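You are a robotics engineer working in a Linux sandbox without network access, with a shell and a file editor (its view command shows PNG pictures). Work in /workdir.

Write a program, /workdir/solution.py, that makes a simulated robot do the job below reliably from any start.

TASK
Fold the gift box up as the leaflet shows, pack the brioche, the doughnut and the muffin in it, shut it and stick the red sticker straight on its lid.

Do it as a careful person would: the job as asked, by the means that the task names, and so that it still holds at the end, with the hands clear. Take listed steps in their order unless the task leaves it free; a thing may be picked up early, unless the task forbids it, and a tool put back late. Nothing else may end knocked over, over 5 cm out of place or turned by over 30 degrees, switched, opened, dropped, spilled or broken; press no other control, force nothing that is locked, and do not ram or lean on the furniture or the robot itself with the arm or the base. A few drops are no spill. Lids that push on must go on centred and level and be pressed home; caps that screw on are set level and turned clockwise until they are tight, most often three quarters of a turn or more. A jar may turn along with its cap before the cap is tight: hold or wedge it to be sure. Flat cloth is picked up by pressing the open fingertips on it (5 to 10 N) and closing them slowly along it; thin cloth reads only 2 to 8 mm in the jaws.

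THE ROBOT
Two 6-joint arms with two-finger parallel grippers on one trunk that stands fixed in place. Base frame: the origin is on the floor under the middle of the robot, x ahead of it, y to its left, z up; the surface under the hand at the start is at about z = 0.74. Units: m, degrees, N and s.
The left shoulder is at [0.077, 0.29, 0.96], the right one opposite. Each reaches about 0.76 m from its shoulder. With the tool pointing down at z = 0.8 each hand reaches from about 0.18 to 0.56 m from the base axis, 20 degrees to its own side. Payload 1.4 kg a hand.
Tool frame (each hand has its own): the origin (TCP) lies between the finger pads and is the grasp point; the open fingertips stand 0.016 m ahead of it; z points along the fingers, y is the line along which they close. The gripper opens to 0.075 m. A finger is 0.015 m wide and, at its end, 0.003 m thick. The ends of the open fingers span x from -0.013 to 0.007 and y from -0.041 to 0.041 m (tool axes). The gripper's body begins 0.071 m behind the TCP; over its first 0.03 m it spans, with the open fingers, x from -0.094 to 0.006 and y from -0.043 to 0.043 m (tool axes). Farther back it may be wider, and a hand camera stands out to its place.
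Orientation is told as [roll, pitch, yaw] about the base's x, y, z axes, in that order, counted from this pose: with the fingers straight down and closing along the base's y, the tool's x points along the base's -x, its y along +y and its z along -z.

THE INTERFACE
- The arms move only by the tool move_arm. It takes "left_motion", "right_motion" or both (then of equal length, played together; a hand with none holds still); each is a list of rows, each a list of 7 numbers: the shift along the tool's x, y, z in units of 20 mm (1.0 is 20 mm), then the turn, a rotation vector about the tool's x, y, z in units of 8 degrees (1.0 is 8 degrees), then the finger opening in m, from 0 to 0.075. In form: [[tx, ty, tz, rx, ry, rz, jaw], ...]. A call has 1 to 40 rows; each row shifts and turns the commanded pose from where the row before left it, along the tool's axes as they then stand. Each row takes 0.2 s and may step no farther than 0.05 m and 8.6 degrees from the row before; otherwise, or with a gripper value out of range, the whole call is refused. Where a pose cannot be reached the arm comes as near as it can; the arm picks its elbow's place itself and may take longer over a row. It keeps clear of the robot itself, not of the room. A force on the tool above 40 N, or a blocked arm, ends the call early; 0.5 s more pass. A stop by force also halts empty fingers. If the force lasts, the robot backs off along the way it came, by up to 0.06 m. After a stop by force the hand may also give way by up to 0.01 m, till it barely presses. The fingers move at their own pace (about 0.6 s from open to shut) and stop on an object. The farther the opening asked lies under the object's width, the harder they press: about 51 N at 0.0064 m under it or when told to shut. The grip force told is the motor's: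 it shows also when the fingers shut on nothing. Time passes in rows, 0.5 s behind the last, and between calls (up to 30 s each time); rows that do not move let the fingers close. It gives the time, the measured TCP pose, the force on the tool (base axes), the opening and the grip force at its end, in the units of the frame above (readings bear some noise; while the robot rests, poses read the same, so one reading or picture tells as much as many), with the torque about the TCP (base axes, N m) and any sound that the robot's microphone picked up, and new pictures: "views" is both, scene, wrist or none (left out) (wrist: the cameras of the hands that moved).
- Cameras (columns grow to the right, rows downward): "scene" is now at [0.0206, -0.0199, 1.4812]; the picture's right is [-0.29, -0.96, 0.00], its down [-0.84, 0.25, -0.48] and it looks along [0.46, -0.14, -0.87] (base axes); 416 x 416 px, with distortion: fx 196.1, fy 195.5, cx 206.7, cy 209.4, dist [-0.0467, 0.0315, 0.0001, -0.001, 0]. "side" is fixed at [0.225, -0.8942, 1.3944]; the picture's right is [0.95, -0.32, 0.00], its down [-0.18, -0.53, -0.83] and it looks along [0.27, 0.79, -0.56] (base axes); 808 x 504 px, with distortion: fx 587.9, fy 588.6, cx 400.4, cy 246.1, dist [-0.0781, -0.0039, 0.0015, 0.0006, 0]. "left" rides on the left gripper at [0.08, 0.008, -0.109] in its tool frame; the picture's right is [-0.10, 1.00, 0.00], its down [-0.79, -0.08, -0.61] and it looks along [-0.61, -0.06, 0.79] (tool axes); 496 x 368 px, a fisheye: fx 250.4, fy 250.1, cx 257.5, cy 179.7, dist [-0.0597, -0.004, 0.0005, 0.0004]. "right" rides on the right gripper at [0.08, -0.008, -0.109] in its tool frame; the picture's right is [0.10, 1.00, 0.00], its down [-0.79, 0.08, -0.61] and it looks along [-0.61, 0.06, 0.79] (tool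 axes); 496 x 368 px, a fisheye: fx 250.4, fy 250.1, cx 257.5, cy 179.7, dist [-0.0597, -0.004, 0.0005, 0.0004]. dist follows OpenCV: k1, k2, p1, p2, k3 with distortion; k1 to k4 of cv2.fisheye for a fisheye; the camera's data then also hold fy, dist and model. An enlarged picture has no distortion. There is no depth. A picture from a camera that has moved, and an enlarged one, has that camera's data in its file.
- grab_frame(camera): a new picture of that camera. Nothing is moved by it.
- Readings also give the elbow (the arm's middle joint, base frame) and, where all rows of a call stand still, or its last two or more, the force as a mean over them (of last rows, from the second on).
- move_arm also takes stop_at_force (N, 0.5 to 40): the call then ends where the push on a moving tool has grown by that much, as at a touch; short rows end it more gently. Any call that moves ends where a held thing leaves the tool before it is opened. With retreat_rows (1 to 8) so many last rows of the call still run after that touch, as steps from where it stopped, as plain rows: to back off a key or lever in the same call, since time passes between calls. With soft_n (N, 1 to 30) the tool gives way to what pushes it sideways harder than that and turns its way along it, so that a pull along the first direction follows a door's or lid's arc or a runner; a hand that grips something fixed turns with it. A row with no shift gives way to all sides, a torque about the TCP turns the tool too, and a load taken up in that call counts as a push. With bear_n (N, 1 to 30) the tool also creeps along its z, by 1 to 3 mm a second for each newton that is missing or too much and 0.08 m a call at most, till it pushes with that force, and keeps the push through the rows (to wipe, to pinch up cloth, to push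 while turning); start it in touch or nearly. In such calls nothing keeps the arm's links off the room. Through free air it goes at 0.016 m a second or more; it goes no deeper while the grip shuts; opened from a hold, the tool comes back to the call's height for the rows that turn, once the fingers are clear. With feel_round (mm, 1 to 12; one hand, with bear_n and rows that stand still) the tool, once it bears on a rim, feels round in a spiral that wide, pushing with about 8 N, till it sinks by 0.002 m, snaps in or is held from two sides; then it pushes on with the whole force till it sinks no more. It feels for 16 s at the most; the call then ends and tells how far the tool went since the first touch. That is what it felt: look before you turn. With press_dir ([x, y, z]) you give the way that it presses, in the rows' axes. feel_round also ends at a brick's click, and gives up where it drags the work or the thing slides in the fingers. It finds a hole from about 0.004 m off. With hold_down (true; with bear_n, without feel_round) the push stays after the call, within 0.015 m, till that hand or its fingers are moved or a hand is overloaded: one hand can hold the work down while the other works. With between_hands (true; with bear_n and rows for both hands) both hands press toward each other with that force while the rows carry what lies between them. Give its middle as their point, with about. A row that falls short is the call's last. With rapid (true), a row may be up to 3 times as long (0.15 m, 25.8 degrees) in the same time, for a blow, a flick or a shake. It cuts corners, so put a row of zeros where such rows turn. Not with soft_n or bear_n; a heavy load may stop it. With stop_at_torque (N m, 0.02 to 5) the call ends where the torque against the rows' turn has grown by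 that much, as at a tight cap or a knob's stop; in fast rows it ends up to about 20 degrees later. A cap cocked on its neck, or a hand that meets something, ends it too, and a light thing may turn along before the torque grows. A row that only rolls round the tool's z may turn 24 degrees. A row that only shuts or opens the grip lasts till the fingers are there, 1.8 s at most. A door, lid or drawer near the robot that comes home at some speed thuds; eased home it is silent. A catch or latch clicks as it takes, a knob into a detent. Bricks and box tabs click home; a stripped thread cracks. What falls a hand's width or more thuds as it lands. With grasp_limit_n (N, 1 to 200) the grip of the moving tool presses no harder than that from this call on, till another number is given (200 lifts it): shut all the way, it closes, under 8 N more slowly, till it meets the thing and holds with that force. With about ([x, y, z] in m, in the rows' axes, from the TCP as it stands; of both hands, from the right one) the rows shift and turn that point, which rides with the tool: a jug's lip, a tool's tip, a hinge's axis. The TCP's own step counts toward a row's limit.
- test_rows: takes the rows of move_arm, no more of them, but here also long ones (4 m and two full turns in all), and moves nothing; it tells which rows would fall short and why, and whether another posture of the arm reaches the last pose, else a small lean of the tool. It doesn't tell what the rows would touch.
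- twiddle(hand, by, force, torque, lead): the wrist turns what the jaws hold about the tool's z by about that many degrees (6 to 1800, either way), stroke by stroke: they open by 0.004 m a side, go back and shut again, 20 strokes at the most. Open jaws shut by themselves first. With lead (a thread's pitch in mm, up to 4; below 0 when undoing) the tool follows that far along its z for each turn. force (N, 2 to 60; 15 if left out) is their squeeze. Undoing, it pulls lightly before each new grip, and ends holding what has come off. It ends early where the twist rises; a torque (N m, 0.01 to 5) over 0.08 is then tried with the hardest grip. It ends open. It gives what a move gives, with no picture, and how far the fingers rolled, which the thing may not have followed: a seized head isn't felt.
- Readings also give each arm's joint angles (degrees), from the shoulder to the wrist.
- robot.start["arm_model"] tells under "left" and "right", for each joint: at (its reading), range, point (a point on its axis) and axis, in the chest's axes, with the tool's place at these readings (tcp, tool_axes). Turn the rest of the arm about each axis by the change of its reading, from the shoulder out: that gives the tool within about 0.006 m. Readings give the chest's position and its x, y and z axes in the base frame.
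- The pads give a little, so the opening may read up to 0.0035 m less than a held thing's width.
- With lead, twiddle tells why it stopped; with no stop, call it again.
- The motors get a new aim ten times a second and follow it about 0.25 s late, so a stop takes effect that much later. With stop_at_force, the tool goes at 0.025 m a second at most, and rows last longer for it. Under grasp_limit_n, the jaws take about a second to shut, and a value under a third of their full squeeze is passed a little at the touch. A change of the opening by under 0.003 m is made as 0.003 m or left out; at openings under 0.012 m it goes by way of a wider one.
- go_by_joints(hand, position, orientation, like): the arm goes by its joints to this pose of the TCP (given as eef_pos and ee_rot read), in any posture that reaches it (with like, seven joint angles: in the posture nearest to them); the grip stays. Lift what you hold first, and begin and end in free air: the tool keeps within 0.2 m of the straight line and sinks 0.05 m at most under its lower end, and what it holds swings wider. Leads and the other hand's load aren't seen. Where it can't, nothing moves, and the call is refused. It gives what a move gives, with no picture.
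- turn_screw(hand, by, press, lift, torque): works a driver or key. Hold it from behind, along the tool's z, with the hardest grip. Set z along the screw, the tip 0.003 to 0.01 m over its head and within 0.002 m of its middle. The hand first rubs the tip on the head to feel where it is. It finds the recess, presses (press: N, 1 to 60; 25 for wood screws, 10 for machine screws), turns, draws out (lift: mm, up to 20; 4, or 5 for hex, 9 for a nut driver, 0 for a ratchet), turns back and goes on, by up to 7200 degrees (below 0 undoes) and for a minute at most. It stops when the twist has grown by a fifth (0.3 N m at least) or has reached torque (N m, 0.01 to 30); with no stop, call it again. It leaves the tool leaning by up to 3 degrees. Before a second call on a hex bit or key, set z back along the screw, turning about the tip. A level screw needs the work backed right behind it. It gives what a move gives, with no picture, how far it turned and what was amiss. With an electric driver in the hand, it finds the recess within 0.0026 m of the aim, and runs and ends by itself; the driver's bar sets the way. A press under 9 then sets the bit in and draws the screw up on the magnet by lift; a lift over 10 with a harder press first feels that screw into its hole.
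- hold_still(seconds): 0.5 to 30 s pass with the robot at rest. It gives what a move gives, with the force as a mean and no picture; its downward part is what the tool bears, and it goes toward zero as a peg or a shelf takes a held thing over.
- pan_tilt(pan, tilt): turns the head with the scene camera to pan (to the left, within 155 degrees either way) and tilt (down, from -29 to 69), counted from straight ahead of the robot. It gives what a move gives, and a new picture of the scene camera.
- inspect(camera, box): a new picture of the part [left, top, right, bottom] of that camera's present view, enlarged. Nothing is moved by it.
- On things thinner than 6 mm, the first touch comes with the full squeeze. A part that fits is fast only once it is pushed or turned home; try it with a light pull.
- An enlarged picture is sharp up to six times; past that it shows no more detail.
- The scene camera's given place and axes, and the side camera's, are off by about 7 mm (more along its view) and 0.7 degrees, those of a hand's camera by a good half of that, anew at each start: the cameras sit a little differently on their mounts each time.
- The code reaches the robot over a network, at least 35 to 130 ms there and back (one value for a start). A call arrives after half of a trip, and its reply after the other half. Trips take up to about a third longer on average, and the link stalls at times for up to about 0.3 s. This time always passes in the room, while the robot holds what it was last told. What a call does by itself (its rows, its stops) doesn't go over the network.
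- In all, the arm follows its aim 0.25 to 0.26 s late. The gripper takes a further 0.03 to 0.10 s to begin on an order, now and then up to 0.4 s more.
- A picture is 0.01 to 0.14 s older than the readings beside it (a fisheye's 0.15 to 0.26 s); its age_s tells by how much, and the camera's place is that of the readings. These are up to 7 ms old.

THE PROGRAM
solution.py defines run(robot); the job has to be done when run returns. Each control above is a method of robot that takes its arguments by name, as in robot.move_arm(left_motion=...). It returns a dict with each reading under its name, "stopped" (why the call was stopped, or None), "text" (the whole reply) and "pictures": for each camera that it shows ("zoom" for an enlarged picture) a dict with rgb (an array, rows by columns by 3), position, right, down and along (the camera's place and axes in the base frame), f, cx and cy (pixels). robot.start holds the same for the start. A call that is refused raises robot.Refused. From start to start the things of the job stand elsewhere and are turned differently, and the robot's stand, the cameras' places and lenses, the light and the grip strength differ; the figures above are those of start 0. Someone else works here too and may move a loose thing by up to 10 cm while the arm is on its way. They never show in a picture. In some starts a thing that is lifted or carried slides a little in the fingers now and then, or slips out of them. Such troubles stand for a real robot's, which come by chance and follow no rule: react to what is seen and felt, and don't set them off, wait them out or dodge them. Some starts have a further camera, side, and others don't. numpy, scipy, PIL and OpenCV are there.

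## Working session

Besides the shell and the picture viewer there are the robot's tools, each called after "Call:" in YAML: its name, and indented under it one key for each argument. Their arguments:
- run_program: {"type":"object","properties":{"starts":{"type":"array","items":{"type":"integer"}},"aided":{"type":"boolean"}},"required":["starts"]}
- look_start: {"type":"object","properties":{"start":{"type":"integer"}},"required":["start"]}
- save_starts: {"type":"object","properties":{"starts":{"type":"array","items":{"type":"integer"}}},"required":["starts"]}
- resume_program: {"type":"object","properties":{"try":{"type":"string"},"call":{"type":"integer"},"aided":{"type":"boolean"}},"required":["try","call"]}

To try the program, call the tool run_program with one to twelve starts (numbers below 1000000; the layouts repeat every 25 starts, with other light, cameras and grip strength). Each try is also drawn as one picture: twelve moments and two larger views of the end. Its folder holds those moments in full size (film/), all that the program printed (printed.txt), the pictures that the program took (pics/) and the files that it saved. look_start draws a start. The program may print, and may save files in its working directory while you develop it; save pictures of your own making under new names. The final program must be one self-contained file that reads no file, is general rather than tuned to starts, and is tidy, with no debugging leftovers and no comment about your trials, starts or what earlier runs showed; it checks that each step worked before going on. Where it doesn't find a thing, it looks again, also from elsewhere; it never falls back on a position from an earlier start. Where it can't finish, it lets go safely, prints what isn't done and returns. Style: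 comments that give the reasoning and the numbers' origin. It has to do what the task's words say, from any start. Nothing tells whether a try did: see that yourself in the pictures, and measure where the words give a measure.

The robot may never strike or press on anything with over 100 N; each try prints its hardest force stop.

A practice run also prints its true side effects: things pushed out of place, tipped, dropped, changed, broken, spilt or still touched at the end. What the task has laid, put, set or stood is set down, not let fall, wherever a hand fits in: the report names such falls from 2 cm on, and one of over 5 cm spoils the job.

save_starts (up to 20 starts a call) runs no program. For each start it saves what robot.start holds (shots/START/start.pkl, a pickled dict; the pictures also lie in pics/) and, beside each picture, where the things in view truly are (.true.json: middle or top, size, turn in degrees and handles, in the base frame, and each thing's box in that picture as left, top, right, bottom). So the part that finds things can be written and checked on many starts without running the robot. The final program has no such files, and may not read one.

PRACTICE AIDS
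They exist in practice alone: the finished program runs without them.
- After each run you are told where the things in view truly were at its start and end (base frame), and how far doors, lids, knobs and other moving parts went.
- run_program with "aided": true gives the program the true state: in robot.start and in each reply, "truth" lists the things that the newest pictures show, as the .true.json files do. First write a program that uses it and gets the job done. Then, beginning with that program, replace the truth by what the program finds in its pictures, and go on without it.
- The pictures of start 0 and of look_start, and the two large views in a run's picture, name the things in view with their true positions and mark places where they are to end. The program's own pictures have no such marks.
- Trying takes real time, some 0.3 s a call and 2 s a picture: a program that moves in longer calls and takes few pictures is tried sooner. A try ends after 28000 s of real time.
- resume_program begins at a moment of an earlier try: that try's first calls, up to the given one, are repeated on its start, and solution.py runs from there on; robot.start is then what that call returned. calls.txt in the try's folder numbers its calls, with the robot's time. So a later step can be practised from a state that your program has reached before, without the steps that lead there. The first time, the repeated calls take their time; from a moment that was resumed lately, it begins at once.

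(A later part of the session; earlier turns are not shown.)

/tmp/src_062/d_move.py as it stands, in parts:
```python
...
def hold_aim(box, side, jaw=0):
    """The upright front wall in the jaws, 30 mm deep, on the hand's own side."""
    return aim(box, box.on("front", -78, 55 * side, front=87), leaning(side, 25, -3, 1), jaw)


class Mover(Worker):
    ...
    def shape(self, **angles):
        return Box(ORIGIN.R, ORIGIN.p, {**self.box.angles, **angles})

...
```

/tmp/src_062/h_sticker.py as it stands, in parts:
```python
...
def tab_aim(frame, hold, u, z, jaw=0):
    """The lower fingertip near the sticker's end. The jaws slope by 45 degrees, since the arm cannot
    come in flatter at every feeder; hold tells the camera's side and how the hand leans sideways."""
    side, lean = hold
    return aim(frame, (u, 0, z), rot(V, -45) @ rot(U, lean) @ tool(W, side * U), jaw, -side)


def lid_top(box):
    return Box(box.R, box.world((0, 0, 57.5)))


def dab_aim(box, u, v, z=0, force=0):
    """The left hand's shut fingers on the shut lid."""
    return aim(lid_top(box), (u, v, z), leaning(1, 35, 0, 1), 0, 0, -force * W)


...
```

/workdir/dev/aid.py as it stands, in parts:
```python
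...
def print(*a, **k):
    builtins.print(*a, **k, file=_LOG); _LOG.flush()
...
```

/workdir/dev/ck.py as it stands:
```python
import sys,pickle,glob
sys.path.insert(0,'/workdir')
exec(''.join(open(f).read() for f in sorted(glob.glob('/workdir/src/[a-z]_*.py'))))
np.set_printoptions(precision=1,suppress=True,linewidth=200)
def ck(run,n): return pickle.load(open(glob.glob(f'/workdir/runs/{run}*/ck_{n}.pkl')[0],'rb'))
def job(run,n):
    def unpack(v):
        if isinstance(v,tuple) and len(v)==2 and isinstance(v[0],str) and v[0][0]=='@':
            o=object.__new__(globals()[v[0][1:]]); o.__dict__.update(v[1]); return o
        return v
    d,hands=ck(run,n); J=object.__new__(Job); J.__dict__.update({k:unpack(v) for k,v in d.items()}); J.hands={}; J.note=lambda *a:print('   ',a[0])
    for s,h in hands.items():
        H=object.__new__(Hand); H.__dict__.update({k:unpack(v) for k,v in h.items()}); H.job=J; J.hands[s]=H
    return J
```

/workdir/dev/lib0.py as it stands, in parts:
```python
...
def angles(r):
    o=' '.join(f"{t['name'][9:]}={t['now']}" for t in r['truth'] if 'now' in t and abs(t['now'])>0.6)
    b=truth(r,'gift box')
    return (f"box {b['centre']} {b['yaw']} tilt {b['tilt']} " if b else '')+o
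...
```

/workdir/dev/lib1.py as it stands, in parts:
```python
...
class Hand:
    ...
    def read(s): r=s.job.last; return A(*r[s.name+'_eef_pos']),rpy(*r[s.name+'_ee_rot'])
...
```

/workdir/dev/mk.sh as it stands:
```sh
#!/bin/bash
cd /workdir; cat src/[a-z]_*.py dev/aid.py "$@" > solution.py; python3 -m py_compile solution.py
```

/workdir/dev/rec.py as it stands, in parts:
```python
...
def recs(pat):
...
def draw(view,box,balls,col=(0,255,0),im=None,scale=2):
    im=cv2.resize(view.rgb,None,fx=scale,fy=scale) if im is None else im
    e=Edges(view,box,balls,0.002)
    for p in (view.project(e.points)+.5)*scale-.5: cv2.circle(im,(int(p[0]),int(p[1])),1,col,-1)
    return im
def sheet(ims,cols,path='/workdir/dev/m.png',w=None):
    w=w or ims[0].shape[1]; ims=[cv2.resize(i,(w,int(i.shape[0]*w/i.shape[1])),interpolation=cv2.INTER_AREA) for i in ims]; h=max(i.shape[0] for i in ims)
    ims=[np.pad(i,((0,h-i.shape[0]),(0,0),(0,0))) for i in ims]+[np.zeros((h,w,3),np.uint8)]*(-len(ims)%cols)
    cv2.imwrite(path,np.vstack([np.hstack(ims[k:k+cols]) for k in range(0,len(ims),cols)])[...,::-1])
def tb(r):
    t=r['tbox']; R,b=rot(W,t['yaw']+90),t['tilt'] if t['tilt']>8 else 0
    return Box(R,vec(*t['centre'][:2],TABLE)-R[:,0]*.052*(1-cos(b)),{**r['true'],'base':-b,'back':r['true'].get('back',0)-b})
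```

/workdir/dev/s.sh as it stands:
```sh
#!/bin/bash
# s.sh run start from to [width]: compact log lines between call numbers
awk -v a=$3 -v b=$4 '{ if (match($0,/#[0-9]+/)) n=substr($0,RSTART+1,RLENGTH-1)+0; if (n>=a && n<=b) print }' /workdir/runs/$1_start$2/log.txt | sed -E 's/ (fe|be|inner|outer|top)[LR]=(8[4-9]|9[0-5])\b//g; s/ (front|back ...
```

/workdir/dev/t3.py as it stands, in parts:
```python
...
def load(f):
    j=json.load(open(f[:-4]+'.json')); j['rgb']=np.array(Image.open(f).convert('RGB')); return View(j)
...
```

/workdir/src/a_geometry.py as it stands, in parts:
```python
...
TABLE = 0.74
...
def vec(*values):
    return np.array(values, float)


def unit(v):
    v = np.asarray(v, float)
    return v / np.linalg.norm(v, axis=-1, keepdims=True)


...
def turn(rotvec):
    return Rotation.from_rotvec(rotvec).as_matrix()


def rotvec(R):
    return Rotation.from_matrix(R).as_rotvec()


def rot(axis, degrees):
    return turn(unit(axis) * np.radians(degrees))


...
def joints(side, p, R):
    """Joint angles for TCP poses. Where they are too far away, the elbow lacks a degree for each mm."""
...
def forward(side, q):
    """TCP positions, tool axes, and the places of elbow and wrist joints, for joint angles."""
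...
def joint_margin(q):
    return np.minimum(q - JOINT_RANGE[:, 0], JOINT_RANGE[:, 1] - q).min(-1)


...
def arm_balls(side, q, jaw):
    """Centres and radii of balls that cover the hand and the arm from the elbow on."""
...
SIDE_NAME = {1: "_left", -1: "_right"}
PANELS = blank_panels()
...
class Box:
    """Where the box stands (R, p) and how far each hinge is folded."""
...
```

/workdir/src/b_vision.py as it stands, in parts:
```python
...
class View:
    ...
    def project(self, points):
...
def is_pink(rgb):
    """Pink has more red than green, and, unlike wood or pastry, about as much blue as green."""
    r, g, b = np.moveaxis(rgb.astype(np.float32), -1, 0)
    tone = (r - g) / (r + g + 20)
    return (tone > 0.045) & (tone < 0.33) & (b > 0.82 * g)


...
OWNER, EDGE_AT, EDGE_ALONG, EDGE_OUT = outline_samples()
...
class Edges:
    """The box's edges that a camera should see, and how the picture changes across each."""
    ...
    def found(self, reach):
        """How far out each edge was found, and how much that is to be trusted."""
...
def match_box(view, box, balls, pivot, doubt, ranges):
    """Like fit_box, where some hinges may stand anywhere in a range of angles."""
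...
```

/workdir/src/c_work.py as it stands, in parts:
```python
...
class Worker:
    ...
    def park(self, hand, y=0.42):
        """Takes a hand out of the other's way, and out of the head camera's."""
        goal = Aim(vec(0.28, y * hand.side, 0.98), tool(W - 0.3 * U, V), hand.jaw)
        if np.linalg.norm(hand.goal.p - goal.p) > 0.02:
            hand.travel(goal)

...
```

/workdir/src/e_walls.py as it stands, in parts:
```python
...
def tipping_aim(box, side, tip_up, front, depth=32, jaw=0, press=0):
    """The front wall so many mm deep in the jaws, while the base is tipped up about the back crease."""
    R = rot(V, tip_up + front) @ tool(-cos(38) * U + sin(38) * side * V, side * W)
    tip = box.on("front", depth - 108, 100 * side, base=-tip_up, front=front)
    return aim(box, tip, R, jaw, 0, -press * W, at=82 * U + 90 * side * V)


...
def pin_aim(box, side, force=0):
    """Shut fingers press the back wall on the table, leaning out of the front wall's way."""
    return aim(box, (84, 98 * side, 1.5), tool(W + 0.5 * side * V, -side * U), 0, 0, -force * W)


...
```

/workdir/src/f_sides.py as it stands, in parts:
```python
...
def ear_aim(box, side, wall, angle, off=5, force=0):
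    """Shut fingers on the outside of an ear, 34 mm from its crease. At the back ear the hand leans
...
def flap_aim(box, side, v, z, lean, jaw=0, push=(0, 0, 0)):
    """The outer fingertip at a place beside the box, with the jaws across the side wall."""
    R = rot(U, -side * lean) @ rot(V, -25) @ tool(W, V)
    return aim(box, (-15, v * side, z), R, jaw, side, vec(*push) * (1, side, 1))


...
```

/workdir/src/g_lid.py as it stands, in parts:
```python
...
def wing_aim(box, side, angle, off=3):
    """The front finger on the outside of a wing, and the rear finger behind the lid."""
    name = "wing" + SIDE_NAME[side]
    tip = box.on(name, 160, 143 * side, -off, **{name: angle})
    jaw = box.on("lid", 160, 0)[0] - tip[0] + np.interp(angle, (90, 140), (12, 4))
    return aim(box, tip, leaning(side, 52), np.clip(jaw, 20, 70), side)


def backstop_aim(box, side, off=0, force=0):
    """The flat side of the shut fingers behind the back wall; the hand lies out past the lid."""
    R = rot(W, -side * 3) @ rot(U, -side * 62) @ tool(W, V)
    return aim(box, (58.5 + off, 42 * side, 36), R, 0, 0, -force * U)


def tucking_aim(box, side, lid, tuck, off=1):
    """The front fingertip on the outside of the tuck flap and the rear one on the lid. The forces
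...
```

```bash
cd /workdir && cat > dev/x1.py <<'EOF'
def experiment(j, L, R):
    for h in (L, R): j.park(h)
    rng = np.random.default_rng(int(abs(j.state['left_eef_pos'][0]) * 1e4) % 1000 + int(time.time()) % 1000); out = []
    def row(a, b): return [*(b[0] - a[0]) @ a[1] / 0.02, *np.degrees(rotvec(a[1].T @ b[1])) / 8, 0.03]
    while len(out) < 330:
        B = Box(rot(W, rng.uniform(-30, 30)), vec(rng.uniform(.3, .45), rng.uniform(-.1, .1), TABLE), dict(front=87, back=88))
        s = int(rng.choice([1, -1])); k = rng.integers(7)
        a, b = [(flap_aim(B, s, 118, 17, rng.uniform(-25, 20)), hold_aim(B, -s)), (ear_aim(B, s, rng.choice(['front', 'back']), 150), hold_aim(B, -s)),
                (tucking_aim(B, s, rng.uniform(0, 70), 100), backstop_aim(B, -s)), (tucking_aim(B, s, rng.uniform(20, 70), 100), backstop_aim(B, -s)), (wing_aim(B, s, 140), hold_aim(B, -s)),
                (tipping_aim(B, s, 70, 0, 74), pin_aim(B, -s)), (tab_aim(lid_top(B), (int(rng.choice([1, -1])), rng.uniform(-30, 30)), -17, 5), dab_aim(B, 20, 0))][k]
        if k == 6: s = -1
        A, Bp = [(g.p + rng.normal(0, .015, 3), turn(rng.normal(0, .1, 3)) @ g.R) for g in (a, b)]
        qa, qb = joints(s, *A), joints(-s, *Bp)
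        if min(joint_margin(qa), joint_margin(qb)) < 2: continue
        c, r = arm_balls(s, qa, .03); d, t = arm_balls(-s, qb, .03); g = np.linalg.norm(c[:, None] - d, axis=-1) - r[:, None] - t
        i, m = np.unravel_index(g.argmin(), g.shape); way = unit(unit(d[m] - c[i]) + rng.normal(0, .25, 3))
        poses = [(A[0] + way * (g.min() - .10 + .004 * n), A[1]) for n in range(36)]
        if joint_margin(joints(s, np.array([p for p, _ in poses]), np.array([p for _, p in poses]))).min() < 1: continue
        H, O = j.hands[s], j.hands[-s]; z = [0] * 6 + [.03]
        far = (poses[0][0] + vec(0, .1 * s, .05), A[1])
        mine = [z, row(H.command, far), row(far, poses[0])] + [row(p, q) for p, q in zip(poses, poses[1:])]
        other = [row(O.command, Bp)] + [z] * (len(mine) - 1)
        text = j.robot.test_rows(**{H.name + '_motion': np.array(mine).tolist(), O.name + '_motion': np.array(other).tolist()})['text']
        if len(out) < 3: print(text[:600])
        out.append((k, s, poses, Bp, text))
    pickle.dump(out, open('probe.pkl', 'wb'))
EOF
dev/mk.sh dev/x1.py
```

```text
(no output)
```

Call:
run_program:
  starts: [21]
  aided: true

```text
start 21: the program ran to its end; ended at 23 s after 331 calls; force stops 0; side effects: none; picture: runs/070_start21/film.png
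truly, at the start (base frame, m): gift box middle [0.389, -0.005, 0.741], turned -88.0 degrees; brioche middle [0.395, 0.295, 0.757]; gift box inside top [0.393, -0.005, 0.742], turned -88.0 degrees; doughnut middle [0.486, 0.296, 0.758]; muffin middle [0.575, 0.292, 0.758]; red sticker middle [0.529, -0.349, 0.815], turned -90.0 degrees; gift box left front ear middle [0.306, 0.129, 0.741], turned to -0.0 degrees (shut 90.0, open 0.0); gift box left wall top middle [0.383, 0.169, 0.741], turned to 0.0 degrees (shut 90.0, open 0.0); gift box left inner wall middle [0.383, 0.199, 0.741], turned to 0.0 degrees (shut 90.0, open 0.0); gift box left outer wall middle [0.384, 0.139, 0.741], turned to 0.0 degrees (shut 90.0, open 0.0); gift box left back ear middle [0.463, 0.133, 0.741], turned to 0.0 degrees (shut 90.0, open 0.0); gift box front wall middle [0.309, -0.007, 0.741], turned to -0.0 degrees (shut 90.0, open 0.0); cocoa bun packet middle [0.455, -0.64, 0.819], turned -90.0 degrees; gift box right inner wall middle [0.394, -0.209, 0.741], turned to 0.0 degrees (shut 90.0, open 0.0); green label clip middle [0.36, -0.695, 0.777], turned -90.0 degrees; gift box back wall middle [0.469, -0.003, 0.741], turned to -0.0 degrees (shut 90.0, open 0.0)
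truly, at the end (base frame, m): gift box middle [0.389, -0.005, 0.741], turned -88.0 degrees; brioche middle [0.395, 0.295, 0.757]; gift box inside top [0.393, -0.005, 0.742], turned -88.0 degrees; doughnut middle [0.486, 0.296, 0.758]; muffin middle [0.575, 0.292, 0.758]; red sticker middle [0.529, -0.349, 0.815], turned -90.0 degrees; cocoa bun packet middle [0.455, -0.64, 0.819], turned -90.0 degrees; gift box left inner wall middle [0.383, 0.199, 0.741], turned to 0.0 degrees (shut 90.0, open 0.0); gift box right inner wall middle [0.394, -0.209, 0.741], turned to 0.0 degrees (shut 90.0, open 0.0); green label clip middle [0.36, -0.695, 0.777], turned -90.0 degrees; gift box left wall top middle [0.383, 0.169, 0.741], turned to 0.0 degrees (shut 90.0, open 0.0); gift box right wall top middle [0.394, -0.179, 0.741], turned to 0.0 degrees (shut 90.0, open 0.0); label feeder middle [0.577, -0.35, 0.777], turned -90.0 degrees; gift box right front ear middle [0.314, -0.143, 0.741], turned to -0.0 degrees (shut 90.0, open 0.0); gift box left front ear middle [0.306, 0.129, 0.741], turned to -0.0 degrees (shut 90.0, open 0.0); gift box left outer wall middle [0.384, 0.139, 0.741], turned to 0.0 degrees (shut 90.0, open 0.0)
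truly, parts that move: gift box left front ear turns from 90 (shut) to 0 (open) degrees: -0 at the start, -0 to -0 on the way, -0 at the end; gift box left wall top turns from 90 (shut) to 0 (open) degrees: 0 at the start, 0 to 0 on the way, 0 at the end; gift box left inner wall turns from 90 (shut) to 0 (open) degrees: 0 at the start, 0 to 0 on the way, 0 at the end; gift box left outer wall turns from 90 (shut) to 0 (open) degrees: 0 at the start, 0 to 0 on the way, 0 at the end; gift box left back ear turns from 90 (shut) to 0 (open) degrees: 0 at the start, 0 to 0 on the way, 0 at the end; gift box front wall turns from 90 (shut) to 0 (open) degrees: -0 at the start, -0 to -0 on the way, -0 at the end; gift box right inner wall turns from 90 (shut) to 0 (open) degrees: 0 at the start, 0 to 0 on the way, 0 at the end; gift box back wall turns from 90 (shut) to 0 (open) degrees: -0 at the start, -0 to -0 on the way, -0 at the end
```

```bash
cd /workdir && cut -c1-420 runs/070_start21/log.txt | head -12
```

```text
left hand would fall short: row 2, 3 (row 2: joint 4 at its end (1 is at the shoulder); short by 0.086 m and 49.0 degrees; another posture of the arm reaches the last pose)
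left hand would fall short: row 32, 33, 34, 35, 36, 37, 38 (row 32: the arm would meet the other arm; short by 0.005 m and 0.0 degrees; another posture of the arm reaches the last pose)
left hand would fall short: row 3, 4, 5, 6, 7, 8, 9, 10, 11, 12, 13, 14, 15, 16, 17, 18, 19, 20, 21, 22, 23, 24, 25, 26, 27, 28, 29, 30, 31, 32, 33, 34, 35, 36, 37, 38 (row 3: the arm would meet the robot's body; short by 0.078 m and 0.0 degrees; no clear posture reaches the last pose from here)
== END #1 2s real 77s 
```

```bash
cd /workdir && cat > dev/pr.py <<'EOF'
exec(open('/workdir/dev/ck.py').read())
import collections
D=[];free=[]
for k,s,poses,Bp,text in pickle.load(open('/workdir/runs/070_start21/probe.pkl','rb')):
    m=re.match(r'(\w+) hand would fall short: row (\d+)[\d, ]*\(row \d+: the arm would meet the other arm; short by ([\d.]+) m',text)
    if m and int(m[2])>4 and '\n' not in text.strip() and m[1]==SIDE_NAME[s][1:]:
        n=int(m[2])-3; way=unit(poses[1][0]-poses[0][0]); p=poses[n][0]-way*float(m[3])
        D.append((k,s,joints(s,p,poses[n][1]),joints(-s,*Bp)))
def gaps(s,qa,qb):
    c,r=arm_balls(s,qa,.03); d,t=arm_balls(-s,qb,.03); return (np.linalg.norm(c[:,None]-d,axis=-1)-r[:,None]-t)*1000
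if __name__=='__main__' and len(sys.argv)==1:
    grp=lambda i:'tip' if i<6 else 'fing' if i<16 else 'body' if i<25 else 'mot' if i<28 else 'cam' if i<31 else 'wr' if i<33 else 'kn' if i<35 else 'fore'
    G=collections.defaultdict(list)
    for k,s,qa,qb in D:
        g=gaps(s,qa,qb); i,m=np.unravel_index(g.argmin(),g.shape); G[tuple(sorted((grp(i),grp(m))))].append(round(g.min()))
    print(len(D))
    for k,v in sorted(G.items()): print(k,len(v),np.percentile(v,[0,25,50,75,100]).round())
EOF
python3 dev/pr.py; grep -n "def forward" -A32 src/a_geometry.py
```

```text
105
('body', 'body') 2 [-17. -16. -14. -12. -11.]
('body', 'fing') 10 [-20. -12.  -8.  -2.   1.]
('body', 'tip') 2 [-17. -14. -10.  -7.  -4.]
('body', 'wr') 14 [-11.  -5.   2.   4.  20.]
('cam', 'fing') 3 [-20. -17. -14. -12. -10.]
('cam', 'wr') 4 [-9. -9. -8. -6. -3.]
('fing', 'fing') 2 [-20. -18. -16. -14. -12.]
('fing', 'fore') 10 [-2.  6. 21. 37. 51.]
('fing', 'kn') 2 [-3.  2.  8. 13. 18.]
('fing', 'tip') 11 [-18. -11.  -6.  -2.  13.]
('fing', 'wr') 1 [2. 2. 2. 2. 2.]
('fore', 'kn') 1 [-19. -19. -19. -19. -19.]
('fore', 'wr') 16 [-7. 20. 28. 40. 61.]
('kn', 'wr') 6 [-6. -2.  2.  8. 13.]
('tip', 'tip') 1 [7. 7. 7. 7. 7.]
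('wr', 'wr') 20 [-10.  -4.   0.   5.   8.]
100:def forward(side, q):
101-    """TCP positions, tool axes, and the places of elbow and wrist joints, for joint angles."""
102-    q1, q2, q3, q4, q5, q6 = np.moveaxis(np.asarray(q, float)[..., None], -2, 0)
103-    out = cos(q1) * U - side * sin(q1) * V
104-    across = np.cross(W, out)
105-    elbow = vec(0.06, 0.3 * side, 0.96) + (0.02 + UPPER_ARM * sin(q2)) * out + UPPER_ARM * cos(q2) * W
106-    slope, dip = q2 + q3 - ELBOW_KINK, q2 + q3 + q4 - 90
107-    knuckle = elbow + FOREARM * (sin(slope) * out + cos(slope) * W)
108-    ahead = cos(dip) * out - sin(dip) * W
109-    wrist = knuckle + WRIST * ahead
110-    z = sin(q5) * ahead - side * cos(q5) * across
111-    back = -sin(dip) * out - cos(dip) * W
112-    x = cos(q6) * back - side * sin(q6) * np.cross(z, back)
113-    R = np.stack([x, np.cross(z, x), z], -1)
114-    return wrist + R @ TCP_FROM_WRIST, R, (elbow, knuckle, wrist, back)
115-
116-
117-def jacobian(side, q):
118-    """Shift and turn of the TCP for a radian of each joint."""
119-    p, R, _ = forward(side, q[..., None, :] + np.vstack([np.zeros(6), np.degrees(1e-5) * np.eye(6)]))
120-    spin = np.cross(R[..., :1, :, :], R[..., 1:, :, :], axis=-2).sum(-1) / 2
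121-    return np.swapaxes(np.concatenate([p[..., 1:, :] - p[..., :1, :], spin], -1), -1, -2) / 1e-5
122-
123-
124-def wind_up(side, q, wrench):
125-    """How many degrees the command has to lead the soft joints for the hand to exert a wrench."""
126-    return np.degrees(np.einsum("...ij,...i->...j", jacobian(side, q), wrench) / JOINT_STIFFNESS)
127-
128-
129-def joint_margin(q):
130-    return np.minimum(q - JOINT_RANGE[:, 0], JOINT_RANGE[:, 1] - q).min(-1)
131-
132-
```

```bash
cd /workdir && cat > /tmp/f.py <<'EOF'
import sys; sys.argv=['x','y']
exec(open('/workdir/dev/pr.py').read())
def model(side,q,x):
    c,r=arm_balls(side,q,.03); _,_,(elbow,knuckle,wrist,back)=forward(side,q)
    along=unit(elbow-knuckle); across=unit(np.cross(W,vec(*(knuckle-vec(.06,.3*side,0))[:2],0))); n=np.cross(across,along)
    k=np.linspace(0,1,8)[:,None]
    f=knuckle+(elbow-knuckle)*k+n*(x[0]+x[1]*k)/1000+across*x[4]/1000
    return np.vstack([c[:34],f]),np.r_[r[:34],(x[2]+x[3]*k[:,0])/1000]
def res(x):
    o=[]
    for k,s,qa,qb in D:
        c,r=model(s,qa,x); d,t=model(-s,qb,x); o.append((np.linalg.norm(c[:,None]-d,axis=-1)-r[:,None]-t).min()*1000)
    return np.array(o)
sel=np.array([max(np.unravel_index(gaps(s,qa,qb).argmin(),(40,40)))>=34 for k,s,qa,qb in D])
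for x0 in ([0,0,60,0,0],[0,40,50,0,0],[0,-40,50,0,0]):
    f=least_squares(lambda x:np.r_[res(x)[sel],np.minimum(res(x)[~sel]+20,0),.02*x],x0,loss='soft_l1',f_scale=5); print(f.x,np.percentile(res(f.x)[sel],[0,10,25,50,75,90,100]),np.percentile(res(f.x)[~sel],[0,50,100]))
k,s,qa,qb=D[0]; _,_,(elbow,knuckle,wrist,back)=forward(s,qa); print(np.cross(unit(np.cross(W,vec(*(knuckle-vec(.06,.3*s,0))[:2],0))),unit(elbow-knuckle)),unit(elbow-knuckle))
EOF
python3 /tmp/f.py; grep -n "UPPER_ARM,\|ELBOW_KINK =" src/a_geometry.py | head -2
```

```text
[-27.9  83.6  34.9  49.5   0.9] [-20.1 -11.1  -5.1   1.4   5.1  13.4  19.1] [-20.4  -3.6  20. ]
[-27.9  83.7  34.9  49.4   0.9] [-20.1 -11.1  -5.1   1.4   5.1  13.4  19.1] [-20.4  -3.6  20. ]
[-28.1  83.8  35.   49.4   0.9] [-20.1 -11.1  -5.1   1.4   5.1  13.4  19.1] [-20.4  -3.6  20. ]
[ 0.1 -0.1  1. ] [-0.7  0.7  0.1]
71:UPPER_ARM, FOREARM, WRIST, ELBOW_KINK = 0.264, 0.2522, 0.074, 13.76
```

```bash
cd /workdir && cat >> /tmp/f.py <<'EOF'
print()
def model(side,q,x):
    c,r=arm_balls(side,q,.03); _,_,(elbow,knuckle,wrist,back)=forward(side,q)
    along=unit(elbow-knuckle); across=unit(np.cross(W,vec(*(knuckle-vec(.06,.3*side,0))[:2],0))); n=np.cross(across,along)
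    k=np.linspace(0,1,8)[:,None]
    f=knuckle+(elbow-knuckle)*k+n*(x[0]+x[1]*k)/1000; u=elbow+(vec(.07,.3*side,.96)-elbow)*k
    return np.vstack([c[:34],f,u]),np.r_[r[:34],(x[2]+x[3]*k[:,0])/1000,[x[4]/1000]*8]
for x0 in ([0,0,40,0,50],[0,40,50,0,60],[0,60,40,0,80]):
    f=least_squares(lambda x:np.r_[res(x)[sel],np.minimum(res(x)[~sel]+20,0),.02*x],x0,loss='soft_l1',f_scale=5); print(f.x,np.percentile(res(f.x)[sel],[0,10,25,50,75,90,100]),np.percentile(res(f.x)[~sel],[0,50,100]))
for k,s,qa,qb in [d for d,z in zip(D,sel) if z]:
    g=gaps(s,qa,qb); i,m=np.unravel_index(g.argmin(),g.shape)
    if m<i: s,qa,qb,i,m=-s,qb,qa,m,i
    c,r=arm_balls(s,qa,.03); _,_,(elbow,knuckle,wrist,back)=forward(-s,qb); along=unit(elbow-knuckle); across=unit(np.cross(W,vec(*(knuckle-vec(.06,-.3*s,0))[:2],0))); n=np.cross(across,along)
    if g.min()>15: print(i,round(g.min()),(np.array([along,n,across*s])@(c[i]-knuckle)*1000).round(),end='; ')
EOF
python3 /tmp/f.py | tail -4
```

```text
[-27.3  88.   35.4  48.9  48.4] [-20.1  -9.9  -5.7   0.9   4.6  10.3  19.4] [-20.4  -3.6  20. ]
[-27.3  88.   35.4  48.9  48.4] [-20.1  -9.9  -5.7   0.9   4.6  10.3  19.4] [-20.4  -3.6  20. ]
[-27.3  88.   35.4  48.9  48.4] [-20.1  -9.9  -5.7   0.9   4.6  10.3  19.4] [-20.4  -3.6  20. ]
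13 18 [13. -1. 71.]; 12 37 [104.  -3.  91.]; 13 45 [175.  -8.  96.]; 13 37 [101. -28.  87.]; 32 53 [170.  73. 105.]; 32 40 [224.  22. 112.]; 32 28 [156.  21. 102.]; 32 61 [192.  65. 121.]; 32 30 [244.   7. 105.]; 32 28 [157.  17. 103.]; 32 42 [209.  26. 115.]; 32 28 [219. -26.  99.]; 32 26 [194.  -9. 101.]; 32 19 [276.  -0.  92.]; 32 35 [166.  17. 108.]; 32 40 [249.  25. 113.]; 12 28 [246. -27.  78.]; 13 51 [118. -31.  99.]; 32 20 [258. -61.  74.]; 
```

```bash
cd /workdir && grep -E "^ *(479|480|481)\b" runs/069_start16/calls.txt | cut -c1-200; grep -h "out of reach" runs/*/log.txt | grep -o "can: row [0-9, ]*(row [0-9]*: [a-z' 0-9]*" | sed -E 's/\(row [0-9]*//' | sort | uniq -c | sort -rn | head -12; dev/s.sh 069 9 400 425 | cut -c1-170
```

```text
479 763.8 s move_arm
480 766.7 s move_arm
481 766.8 s inspect
     24 can: row 1 : the arm can't take that pose from this posture
     16 can: row 1 : the arm would meet the other arm
     13 can: row 1 : the arm would meet the robot's body
      5 can: row 1 : joint 4 at its end 
      4 can: row 2 : the arm would meet the other arm
      3 can: row 3 : the arm would meet the other arm
      3 can: row 2 : joint 4 at its end 
      3 can: row 11 : the arm would meet the other arm
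      2 can: row 8 : joint 4 at its end 
      2 can: row 6 : the arm would meet the other arm
      2 can: row 5 : the arm would meet the robot's body
      2 can: row 4 : the arm would meet the other arm
400 over err[1 -1 -1] w=41.5 F[0 0 0] box[-1 -2 1] 1 back=82
402 low err[5 1 7] w=26.4 F[1 -1 3] box[-1 -2 1] 1 back=82
403 squeezed err[8 2 8] w=4.0 F[2 1 0] box[-1 -2 1] 1 back=82 feL=100
404 rocked 0 err[7 2 -1] w=3.7 F[4 0 4] box[-1 -2 1] 1 back=82 feL=100
405 rocked -5 err[6 7 -1] w=4.3 F[1 3 3] box[-1 -2 1] 1 back=82
406 rocked -10 err[7 11 -1] w=5.3 F[1 3 3] box[-2 -2 1] 1 back=82 beL=75
407 rocked -15 err[7 14 -1] w=7.7 F[1 5 5] box[-2 -2 1] 1 back=82 beL=69
408 rocked -20 err[7 16 0] w=9.9 F[1 5 7] box[-2 -2 1] 1 front=92 back=82 feL=83 beL=66
#409 !! ['the left forearm leant on something, up to 14 N']
409 rocked -25 err[7 18 0] w=11.5 F[1 5 7] box[-2 -3 1] 1 front=92 back=82 feL=80 beL=62
#410 !! ['the left forearm leant on something, up to 7 N']
#411 !! ["left hand out of reach, approached as far as the arm can: row 1 (row 1: the arm can't take that pose from this posture; short by 0.0 m and 4
#412 !! ['left hand out of reach, approached as far as the arm can: row 1 (row 1: the arm would meet the other arm; short by 0.016 m and 2.0 degrees)'
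Trying to build the side walls: an arm stopped: left hand out of reach, approached as far as the arm can: row 1 (row 1: the arm would meet the other a
 at send:1014 < move:987 < move:784 < grip:795 < lock_side:1789 < build_side:1827 < build_sides:1850 back=82 feL=79 beL=61
#415 !! ['the left forearm leant on something, up to 10 N']
#416 !! ['the left forearm leant on something, up to 10 N']
#417 !! ['left hand out of reach, approached as far as the arm can: row 1 (row 1: the arm would meet the other arm; short by 0.005 m and 0.0 degrees)'
#418 !! ['left hand out of reach, approached as far as the arm can: row 1 (row 1: the arm would meet the other arm; short by 0.01 m and 0.0 degrees)',
#419 !! ['the left forearm leant on something, up to 11 N']
#420 !! ['right hand out of reach, approached as far as the arm can: row 1 (row 1: the arm would meet the other arm; short by 0.009 m and 2.0 degrees)
#421 !! ['right hand out of reach, approached as far as the arm can: row 1 (row 1: the arm would meet the other arm; short by 0.013 m and 0.0 degrees)
#422 !! ['the left forearm leant on something, up to 10 N']
423 HEAL [18. 0.3 29.9] [-7.8 -1. 2.8] 
== #424 627s real 1377s STEP 3 build the side walls try 1
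#425 survey share 0.01 sd [ 8.4 4.6 51.3] moved [12 -38 0] off[36 259] 82.5 outerL=60(-1) outerR=6(2)
```

```bash
cd /workdir && awk '/^#3[6-9][0-9]|^#40[0-4]/' runs/069_start9/log.txt | sed -E 's/^#([0-9]+) [0-9]+s/\1/; s/ +/ /g; s/ t0//' | cut -c1-160; cat > dev/tr.py <<'EOF'
"""tr.py run_start count [kinds] : sheet of recorded views at/after a count"""
import sys; A=sys.argv[1:]
exec(open('/workdir/dev/rec.py').read())
ims=[]
for a in A:
    run,n=a.split(':'); r=next(r for r in recs(run) if r['run']==run and r['count']>=int(n.rstrip('t')) and (r['kind']=='trouble' or not n.endswith('t')))
    print(run,r['kind'],r['count']); ims.append(draw(r['view'],r['box'],r['balls'],scale=1) if r['kind']!='trouble' else r['view'].rgb)
sheet(ims,min(3,len(ims)),w=440)
EOF
python3 dev/tr.py 069_start9:412t 069_start16:493 069_start14:470t
```

```text
361 station [339.2 2.8] -23 cost 1.0 free 0.0 
370 front_ear_left err[1 -1 -1] w=0.0 F[1 2 0] box[0 0 1] 1 front=92 back=73 feL=150 beL=85
374 station [366. -20.] -7 cost 5.1 free 4.8 
376 carried [366. -20.] -7 err[0 -1 -3] w=1.5 F[-2 -2 6] box[-1 -2 1] 0 front=90 back=73 feL=102 beL=85
381 drawn err[3 1 -1] w=0.0 F[1 1 0] box[0 0 3] 1 t2 front=92 back=92 lid=6 feL=102 beL=85
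382 station [364.3 -22. ] -8 cost 0.0 free 0.0 
392 tilted err[3 1 -8] w=1.5 F[0 0 4] box[6 -4 3] -0 t1 front=89 back=83 feL=102 beL=85
394 under err[-1 1 -4] w=0.0 F[1 0 0] box[-1 -2 1] 1 front=90 back=82 feL=98 beL=85
396 up err[2 1 -2] w=47.7 F[0 1 0] box[-1 -2 1] 1 front=90 back=82 feL=98 beL=85
400 over err[1 -1 -1] w=41.5 F[0 0 0] box[-1 -2 1] 1 front=90 back=82 feL=92 beL=85
402 low err[5 1 7] w=26.4 F[1 -1 3] box[-1 -2 1] 1 front=90 back=82 feL=85 beL=85
403 squeezed err[8 2 8] w=4.0 F[2 1 0] box[-1 -2 1] 1 front=90 back=82 feL=100 beL=85
404 rocked 0 err[7 2 -1] w=3.7 F[4 0 4] box[-1 -2 1] 1 front=90 back=82 feL=100 beL=85
069_start9 trouble 413
069_start16 scene 493
069_start14 trouble 485
```

View /workdir/dev/m.png

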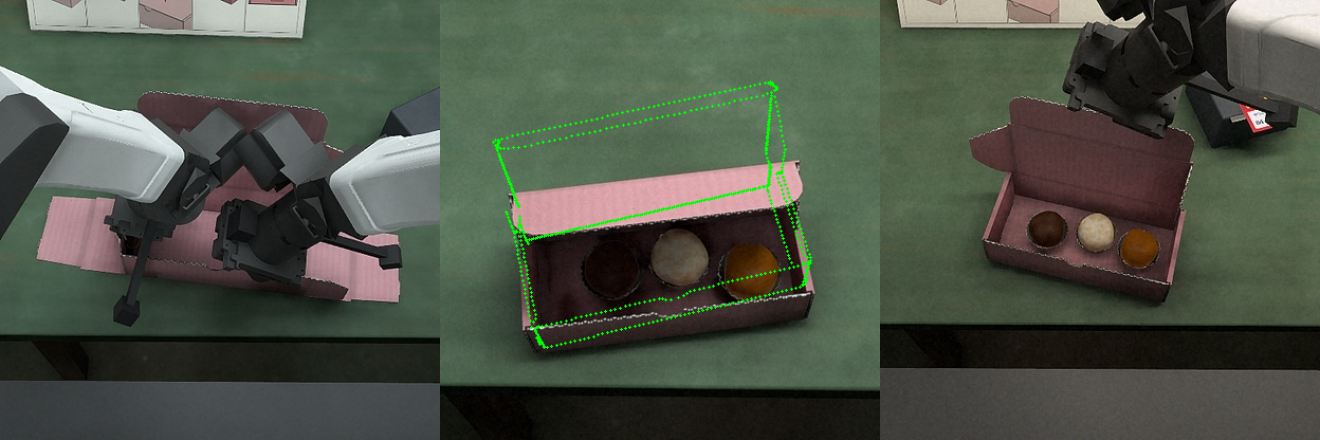

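```bash
cd /workdir && grep -h tilted runs/069_*/log.txt | awk '{print $4,$5,$6,$7,$8,$9,$10,$11,$12,$13,$14,$15}' | sed 's/w=[0-9.]* //' | tr '\n' ';'; echo; cat > /tmp/a.py <<'EOF'
exec(open('/workdir/dev/rec.py').read())
r=next(r for r in recs('069_start16') if r['count']==493); J=job('069_start16',492); v=r['view']; b=r['box']
T=tb(r); T=Box(T.R,T.p+J.offset,T.angles); print(J.offset*1000)
d=np.diag(vec(0.012,0.012,0.001,0.004,0.004,0.06)**2)
ims=[]
for B in (b,T):
    f=match_box(v,B,r['balls'],B.p,d,r['ranges']); print(f[3],f[0].angles['lid'],(f[0].p-T.p)*1000)
    e=Edges(v,f[0],r['balls'],.0025); o,t=e.found(.0025); ok=(t>.3)&(np.abs(o)<.0015)
    print({n:f'{ok[m].sum()}/{m.sum()}' for k,n in enumerate(PANELS) if (m:=(OWNER[e.index]==k)&e.outline).any()})
    im=cv2.resize((255*(v.rgb/255)**.6).astype(np.uint8),None,fx=1.5,fy=1.5)
    for p,g in zip((v.project(e.points)+.5)*1.5-.5,ok): cv2.circle(im,(int(p[0]),int(p[1])),1,(0,255,0) if g else (255,0,0),-1)
    h=im.shape[0]; ims.append(im[h//4:h*7//8])
m=(is_pink(v.rgb)*255).astype(np.uint8); h=len(m); ims[1]=np.dstack([m]*3)[h//4:h*7//8]
sheet(ims,2,w=560)
EOF
python3 /tmp/a.py; dev/s.sh 069 14 440 486
```

```text
err[0 -1 -1] F[1 1 1] box[1 -1 14] 0 t5;err[1 -1 -4] F[0 0 -1] box[0 2 13] 0 t6;err[0 -2 -7] F[0 -2 3] box[2 -7 6] -2 t2;err[1 -1 -2] F[0 0 0] box[1 2 16] 0 t7;err[1 2 -2] F[1 -1 3] box[-1 5 14] 0 t5;err[-1 -1 -2] F[1 1 -1] box[0 -2 15] 0 t6;err[1 1 1] F[-1 -1 3] box[5 4 16] 2 t6;err[0 -1 -5] F[0 1 0] box[0 -1 15] 0 t7;err[0 3 -3] F[-1 2 4] box[3 6 14] -0 t5;err[1 0 -2] F[0 1 2] box[6 1 18] -1 t8;err[4 -1 -9] F[0 0 6] box[-2 -7 5] 0 t2;err[0 1 -1] F[0 -1 0] box[2 1 15] 1 t7;err[3 1 -8] F[0 0 4] box[6 -4 3] -0 t1;
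[-9.8  6.6  0. ]
0.4605263157894737 24.43763494401808 [4.3 1.3 1.3]
{'front': '8/85', 'lid': '5/5', 'tuck': '68/69', 'front_ear_left': '0/1', 'outer_left': '9/9', 'top_left': '12/13', 'wing_left': '2/17', 'front_ear_right': '0/1', 'outer_right': '1/3', 'top_right': '0/14', 'wing_right': '3/11'}
0.5185185185185185 18.311581768760814 [4.1 1.5 1.4]
{'front': '6/85', 'lid': '8/9', 'tuck': '70/71', 'outer_left': '8/8', 'top_left': '13/14', 'front_ear_right': '0/1', 'outer_right': '2/4', 'top_right': '0/14', 'wing_right': '4/8'}
#446 look left share 0.58 d [-12 9 8] [-1 -1 1] sd [0.8 0.5 1.1](89)
451 holding err[0 0 -2] w=1.2 F[0 1 0] box[-1 0 3] 0 t3 wingL=24
453 carried [358.6 -67.5] -14 err[0 1 -2] w=1.2 F[0 0 1] box[-4 -1 3] 0 t2 wingL=24
462 squeezed err[5 -1 2] w=5.4 F[1 -2 0] box[-1 0 3] -0 t3 wingL=24 wingR=172
== #465 702s real 1345s STEP 6 shut the lid try 0
466 station [342. -20.] -15 cost 4.8 free 4.8 
470 carried [342. -20.] -15 err[2 1 -2] w=1.2 F[0 0 5] box[3 -1 4] 0 t3 wingL=24 wingR=94
#475 survey share 0.65 sd [0.4 0.2 2. ] moved [1 -2 -2] off[-6 8] -0.6 
#477 survey share 0.71 sd [0.4 0.2 2. ] moved [1 0 -2] off[-6 8] -0.6 lid=11(1)
Trying to shut the lid: the right hand does not have the card.
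 at check_grip:1372 < pinch:1367 < bend_tuck:1974 < shut:2034 wingL=24 wingR=94
```

View /workdir/dev/m.png

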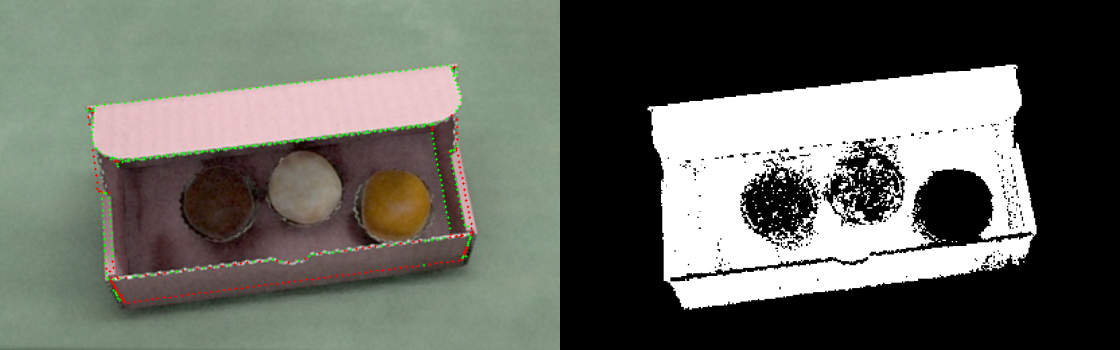

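```bash
cd /workdir && cat > /tmp/a.py <<'EOF'
exec(open('/workdir/dev/rec.py').read())
r=next(r for r in recs('069_start16') if r['count']==493); J=job('069_start16',492); v=r['view']; b=r['box']
T=tb(r); T=Box(T.R,T.p+J.offset,T.angles); print(r['tbox']['tilt'],r['tbox']['centre'],{k:round(a) for k,a in T.angles.items() if k in('front','back','lid','tuck')},{k:round(a) for k,a in b.angles.items() if k in('front','back','lid','tuck')})
def groups(B):
    e=Edges(v,B,r['balls'],.008); o,t=e.found(.008); names=list(PANELS); G={}
    for i,a,c,ol in zip(e.index,o,t,e.outline): G.setdefault((names[OWNER[i]],tuple(EDGE_OUT[i][:2].round().astype(int).tolist()),bool(ol)),[]).append((a*1000,c))
    print('; '.join(f"{k[0]}{k[1]}{'o' if k[2] else ''} n{len(g)} {np.median([a for a,_ in g]):.1f} t{np.mean([c for _,c in g]):.1f}" for k,g in G.items() if len(g)>7))
groups(T)
print([ (l.split()[0],l.split()[3],l.split('off')[1][:8]) for l in open('/workdir/runs/069_start16/log.txt') if 'survey' in l][:12])
EOF
python3 /tmp/a.py; dev/s.sh 069 14 428 446; grep -n "def blank_panels" -A48 src/a_geometry.py | grep -n -i "front\|lid\|tuck\|def panel" | head
```

```text
0 [0.342, 0.027, 0.741] {'front': 89, 'back': 91, 'lid': 19, 'tuck': 46} {'front': 87, 'back': 88, 'lid': 0, 'tuck': 45}
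base(1, 0) n56 4.5 t1.0; front(0, 1)o n14 1.8 t1.0; front(-1, 0) n54 1.4 t1.0; front(0, -1)o n14 -0.1 t1.0; front(1, 0)o n57 -0.6 t1.0; back(-1, 0) n57 -5.5 t1.0; tuck(1, 0) n44 -1.9 t1.0; tuck(-1, 0)o n52 2.0 t1.0; outer_left(-1, 0)o n12 -0.8 t1.0; top_left(0, 1) n14 0.1 t1.0; top_left(0, -1)o n15 1.9 t1.0; inner_left(0, -1) n13 -0.9 t1.0; outer_right(-1, 0)o n13 -2.6 t1.0; top_right(0, -1) n14 1.9 t1.0; top_right(0, 1)o n15 0.2 t1.0; inner_right(0, -1) n19 1.4 t1.0; inner_right(0, 1) n13 -2.8 t1.0
436 squeezed err[3 6 4] w=0.0 F[0 1 -1] box[-2 0 5] 0 t4 lid=5 wingL=24
#438 look left share 0.73 d [11 -12 -1] [0 1 -2] sd [1.3 0.8 1.3] wingL=87(24)
439 station [358.6 -67.5] -14 cost 0.0 free 0.0 
#446 look left share 0.58 d [-12 9 8] [-1 -1 1] sd [0.8 0.5 1.1](89)
3:179-    the base towards the lid, v to the left. The outlines were measured in enlarged pictures.
10:186-        "front": ("base", (0, -52), whole([(-52, 113.9), (-108.2, 113.9), (-108.2, 10.8),
13:189-        "lid": ("back", (0, 107.8), whole([(107.8, 108), (209.3, 108)])),
14:190-        "tuck": ("lid", (0, 209.3), whole([(209.3, 103.6), (239.2, 103.6), (245.8, 102.1),
21:197-                ("front_ear", "front", 113.5, [(-u, v) for u, v in ear]),
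26:202-                ("wing", "lid", 107.7, wing)):
36:212-def panel_mask(outline):
48:224-def panel_frames(angles):Traceback (most recent call last):
  File "/tmp/a.py", line 9, in <module>
    print([ (l.split()[0],l.split()[3],l.split('off')[1][:8]) for l in open('/workdir/runs/069_start16/log.txt') if 'survey' in l][:12])
                                       ~~~~~~~~~~~~~~^^^
IndexError: list index out of range
```

```bash
cd /workdir && sed -n 181,183p src/a_geometry.py; grep -h "squeezed" runs/069_*/log.txt | grep wing | sed -E 's/ (fe|be|inner|outer|top)[LR]=[0-9]+//g; s/ (front|back)=(89|90|91)\b//g' | cut -d' ' -f4-  | cut -c1-90; ls runs/069_start14/pics | grep -E "^4[2-4]" | grep png | tr '\n' ' '; cat > /tmp/a.py <<'EOF'
exec(open('/workdir/dev/rec.py').read())
rs=[r for r in recs('069_start14') if 428<=r['count']<=446]; print([(r['count'],r['kind']) for r in rs])
sheet([draw(r['view'],r['box'],r['balls'],scale=1) for r in rs if r['kind']=='left'][:3],3,w=460)
EOF
python3 /tmp/a.py
```

```text
    def whole(half):
        return half + [(u, -v) for u, v in half[::-1]]

err[2 0 1] w=5.3 F[2 2 0] box[-3 -3 2] 0 t1 wingL=172
err[3 -3 3] w=5.0 F[1 -1 -1] box[0 0 4] -1 t3 wingL=94 wingR=172
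err[4 1 3] w=5.1 F[1 2 -1] box[2 1 4] -1 t3 wingL=172
err[3 -2 1] w=4.8 F[0 -2 1] box[-2 0 2] -1 t1 wingL=93 wingR=172
err[3 6 4] w=0.0 F[0 1 -1] box[-2 0 5] 0 t4 lid=5 wingL=24
err[5 -1 2] w=5.4 F[1 -2 0] box[-1 0 3] -0 t3 wingL=24 wingR=172
err[2 1 1] w=5.1 F[1 1 -1] box[-2 0 3] 1 t2 wingL=172
err[2 -3 -1] w=5.1 F[2 -1 0] box[0 0 3] 0 t3 wingL=93 wingR=172
err[4 3 0] w=4.8 F[1 0 -1] box[0 0 2] -0 t1 front=88 wingL=172
err[1 -2 -3] w=4.8 F[1 -1 -1] box[-3 0 2] -1 t2 wingL=93 wingR=172
err[0 1 -1] w=5.0 F[0 1 0] box[0 -1 3] 1 t2 front=88 wingL=172
err[2 -4 -3] w=4.4 F[1 -2 -1] box[1 2 3] -0 t2 wingL=93 wingR=172
err[2 -2 -3] w=5.2 F[0 -1 0] box[-1 -1 3] 0 t2 wingL=93 wingR=172
422_left.png 429_left.png 440_zoom.png 441_zoom.png 443_left.png 448_left.png [(429, 'left'), (438, 'left'), (444, 'scene'), (446, 'left')]
```

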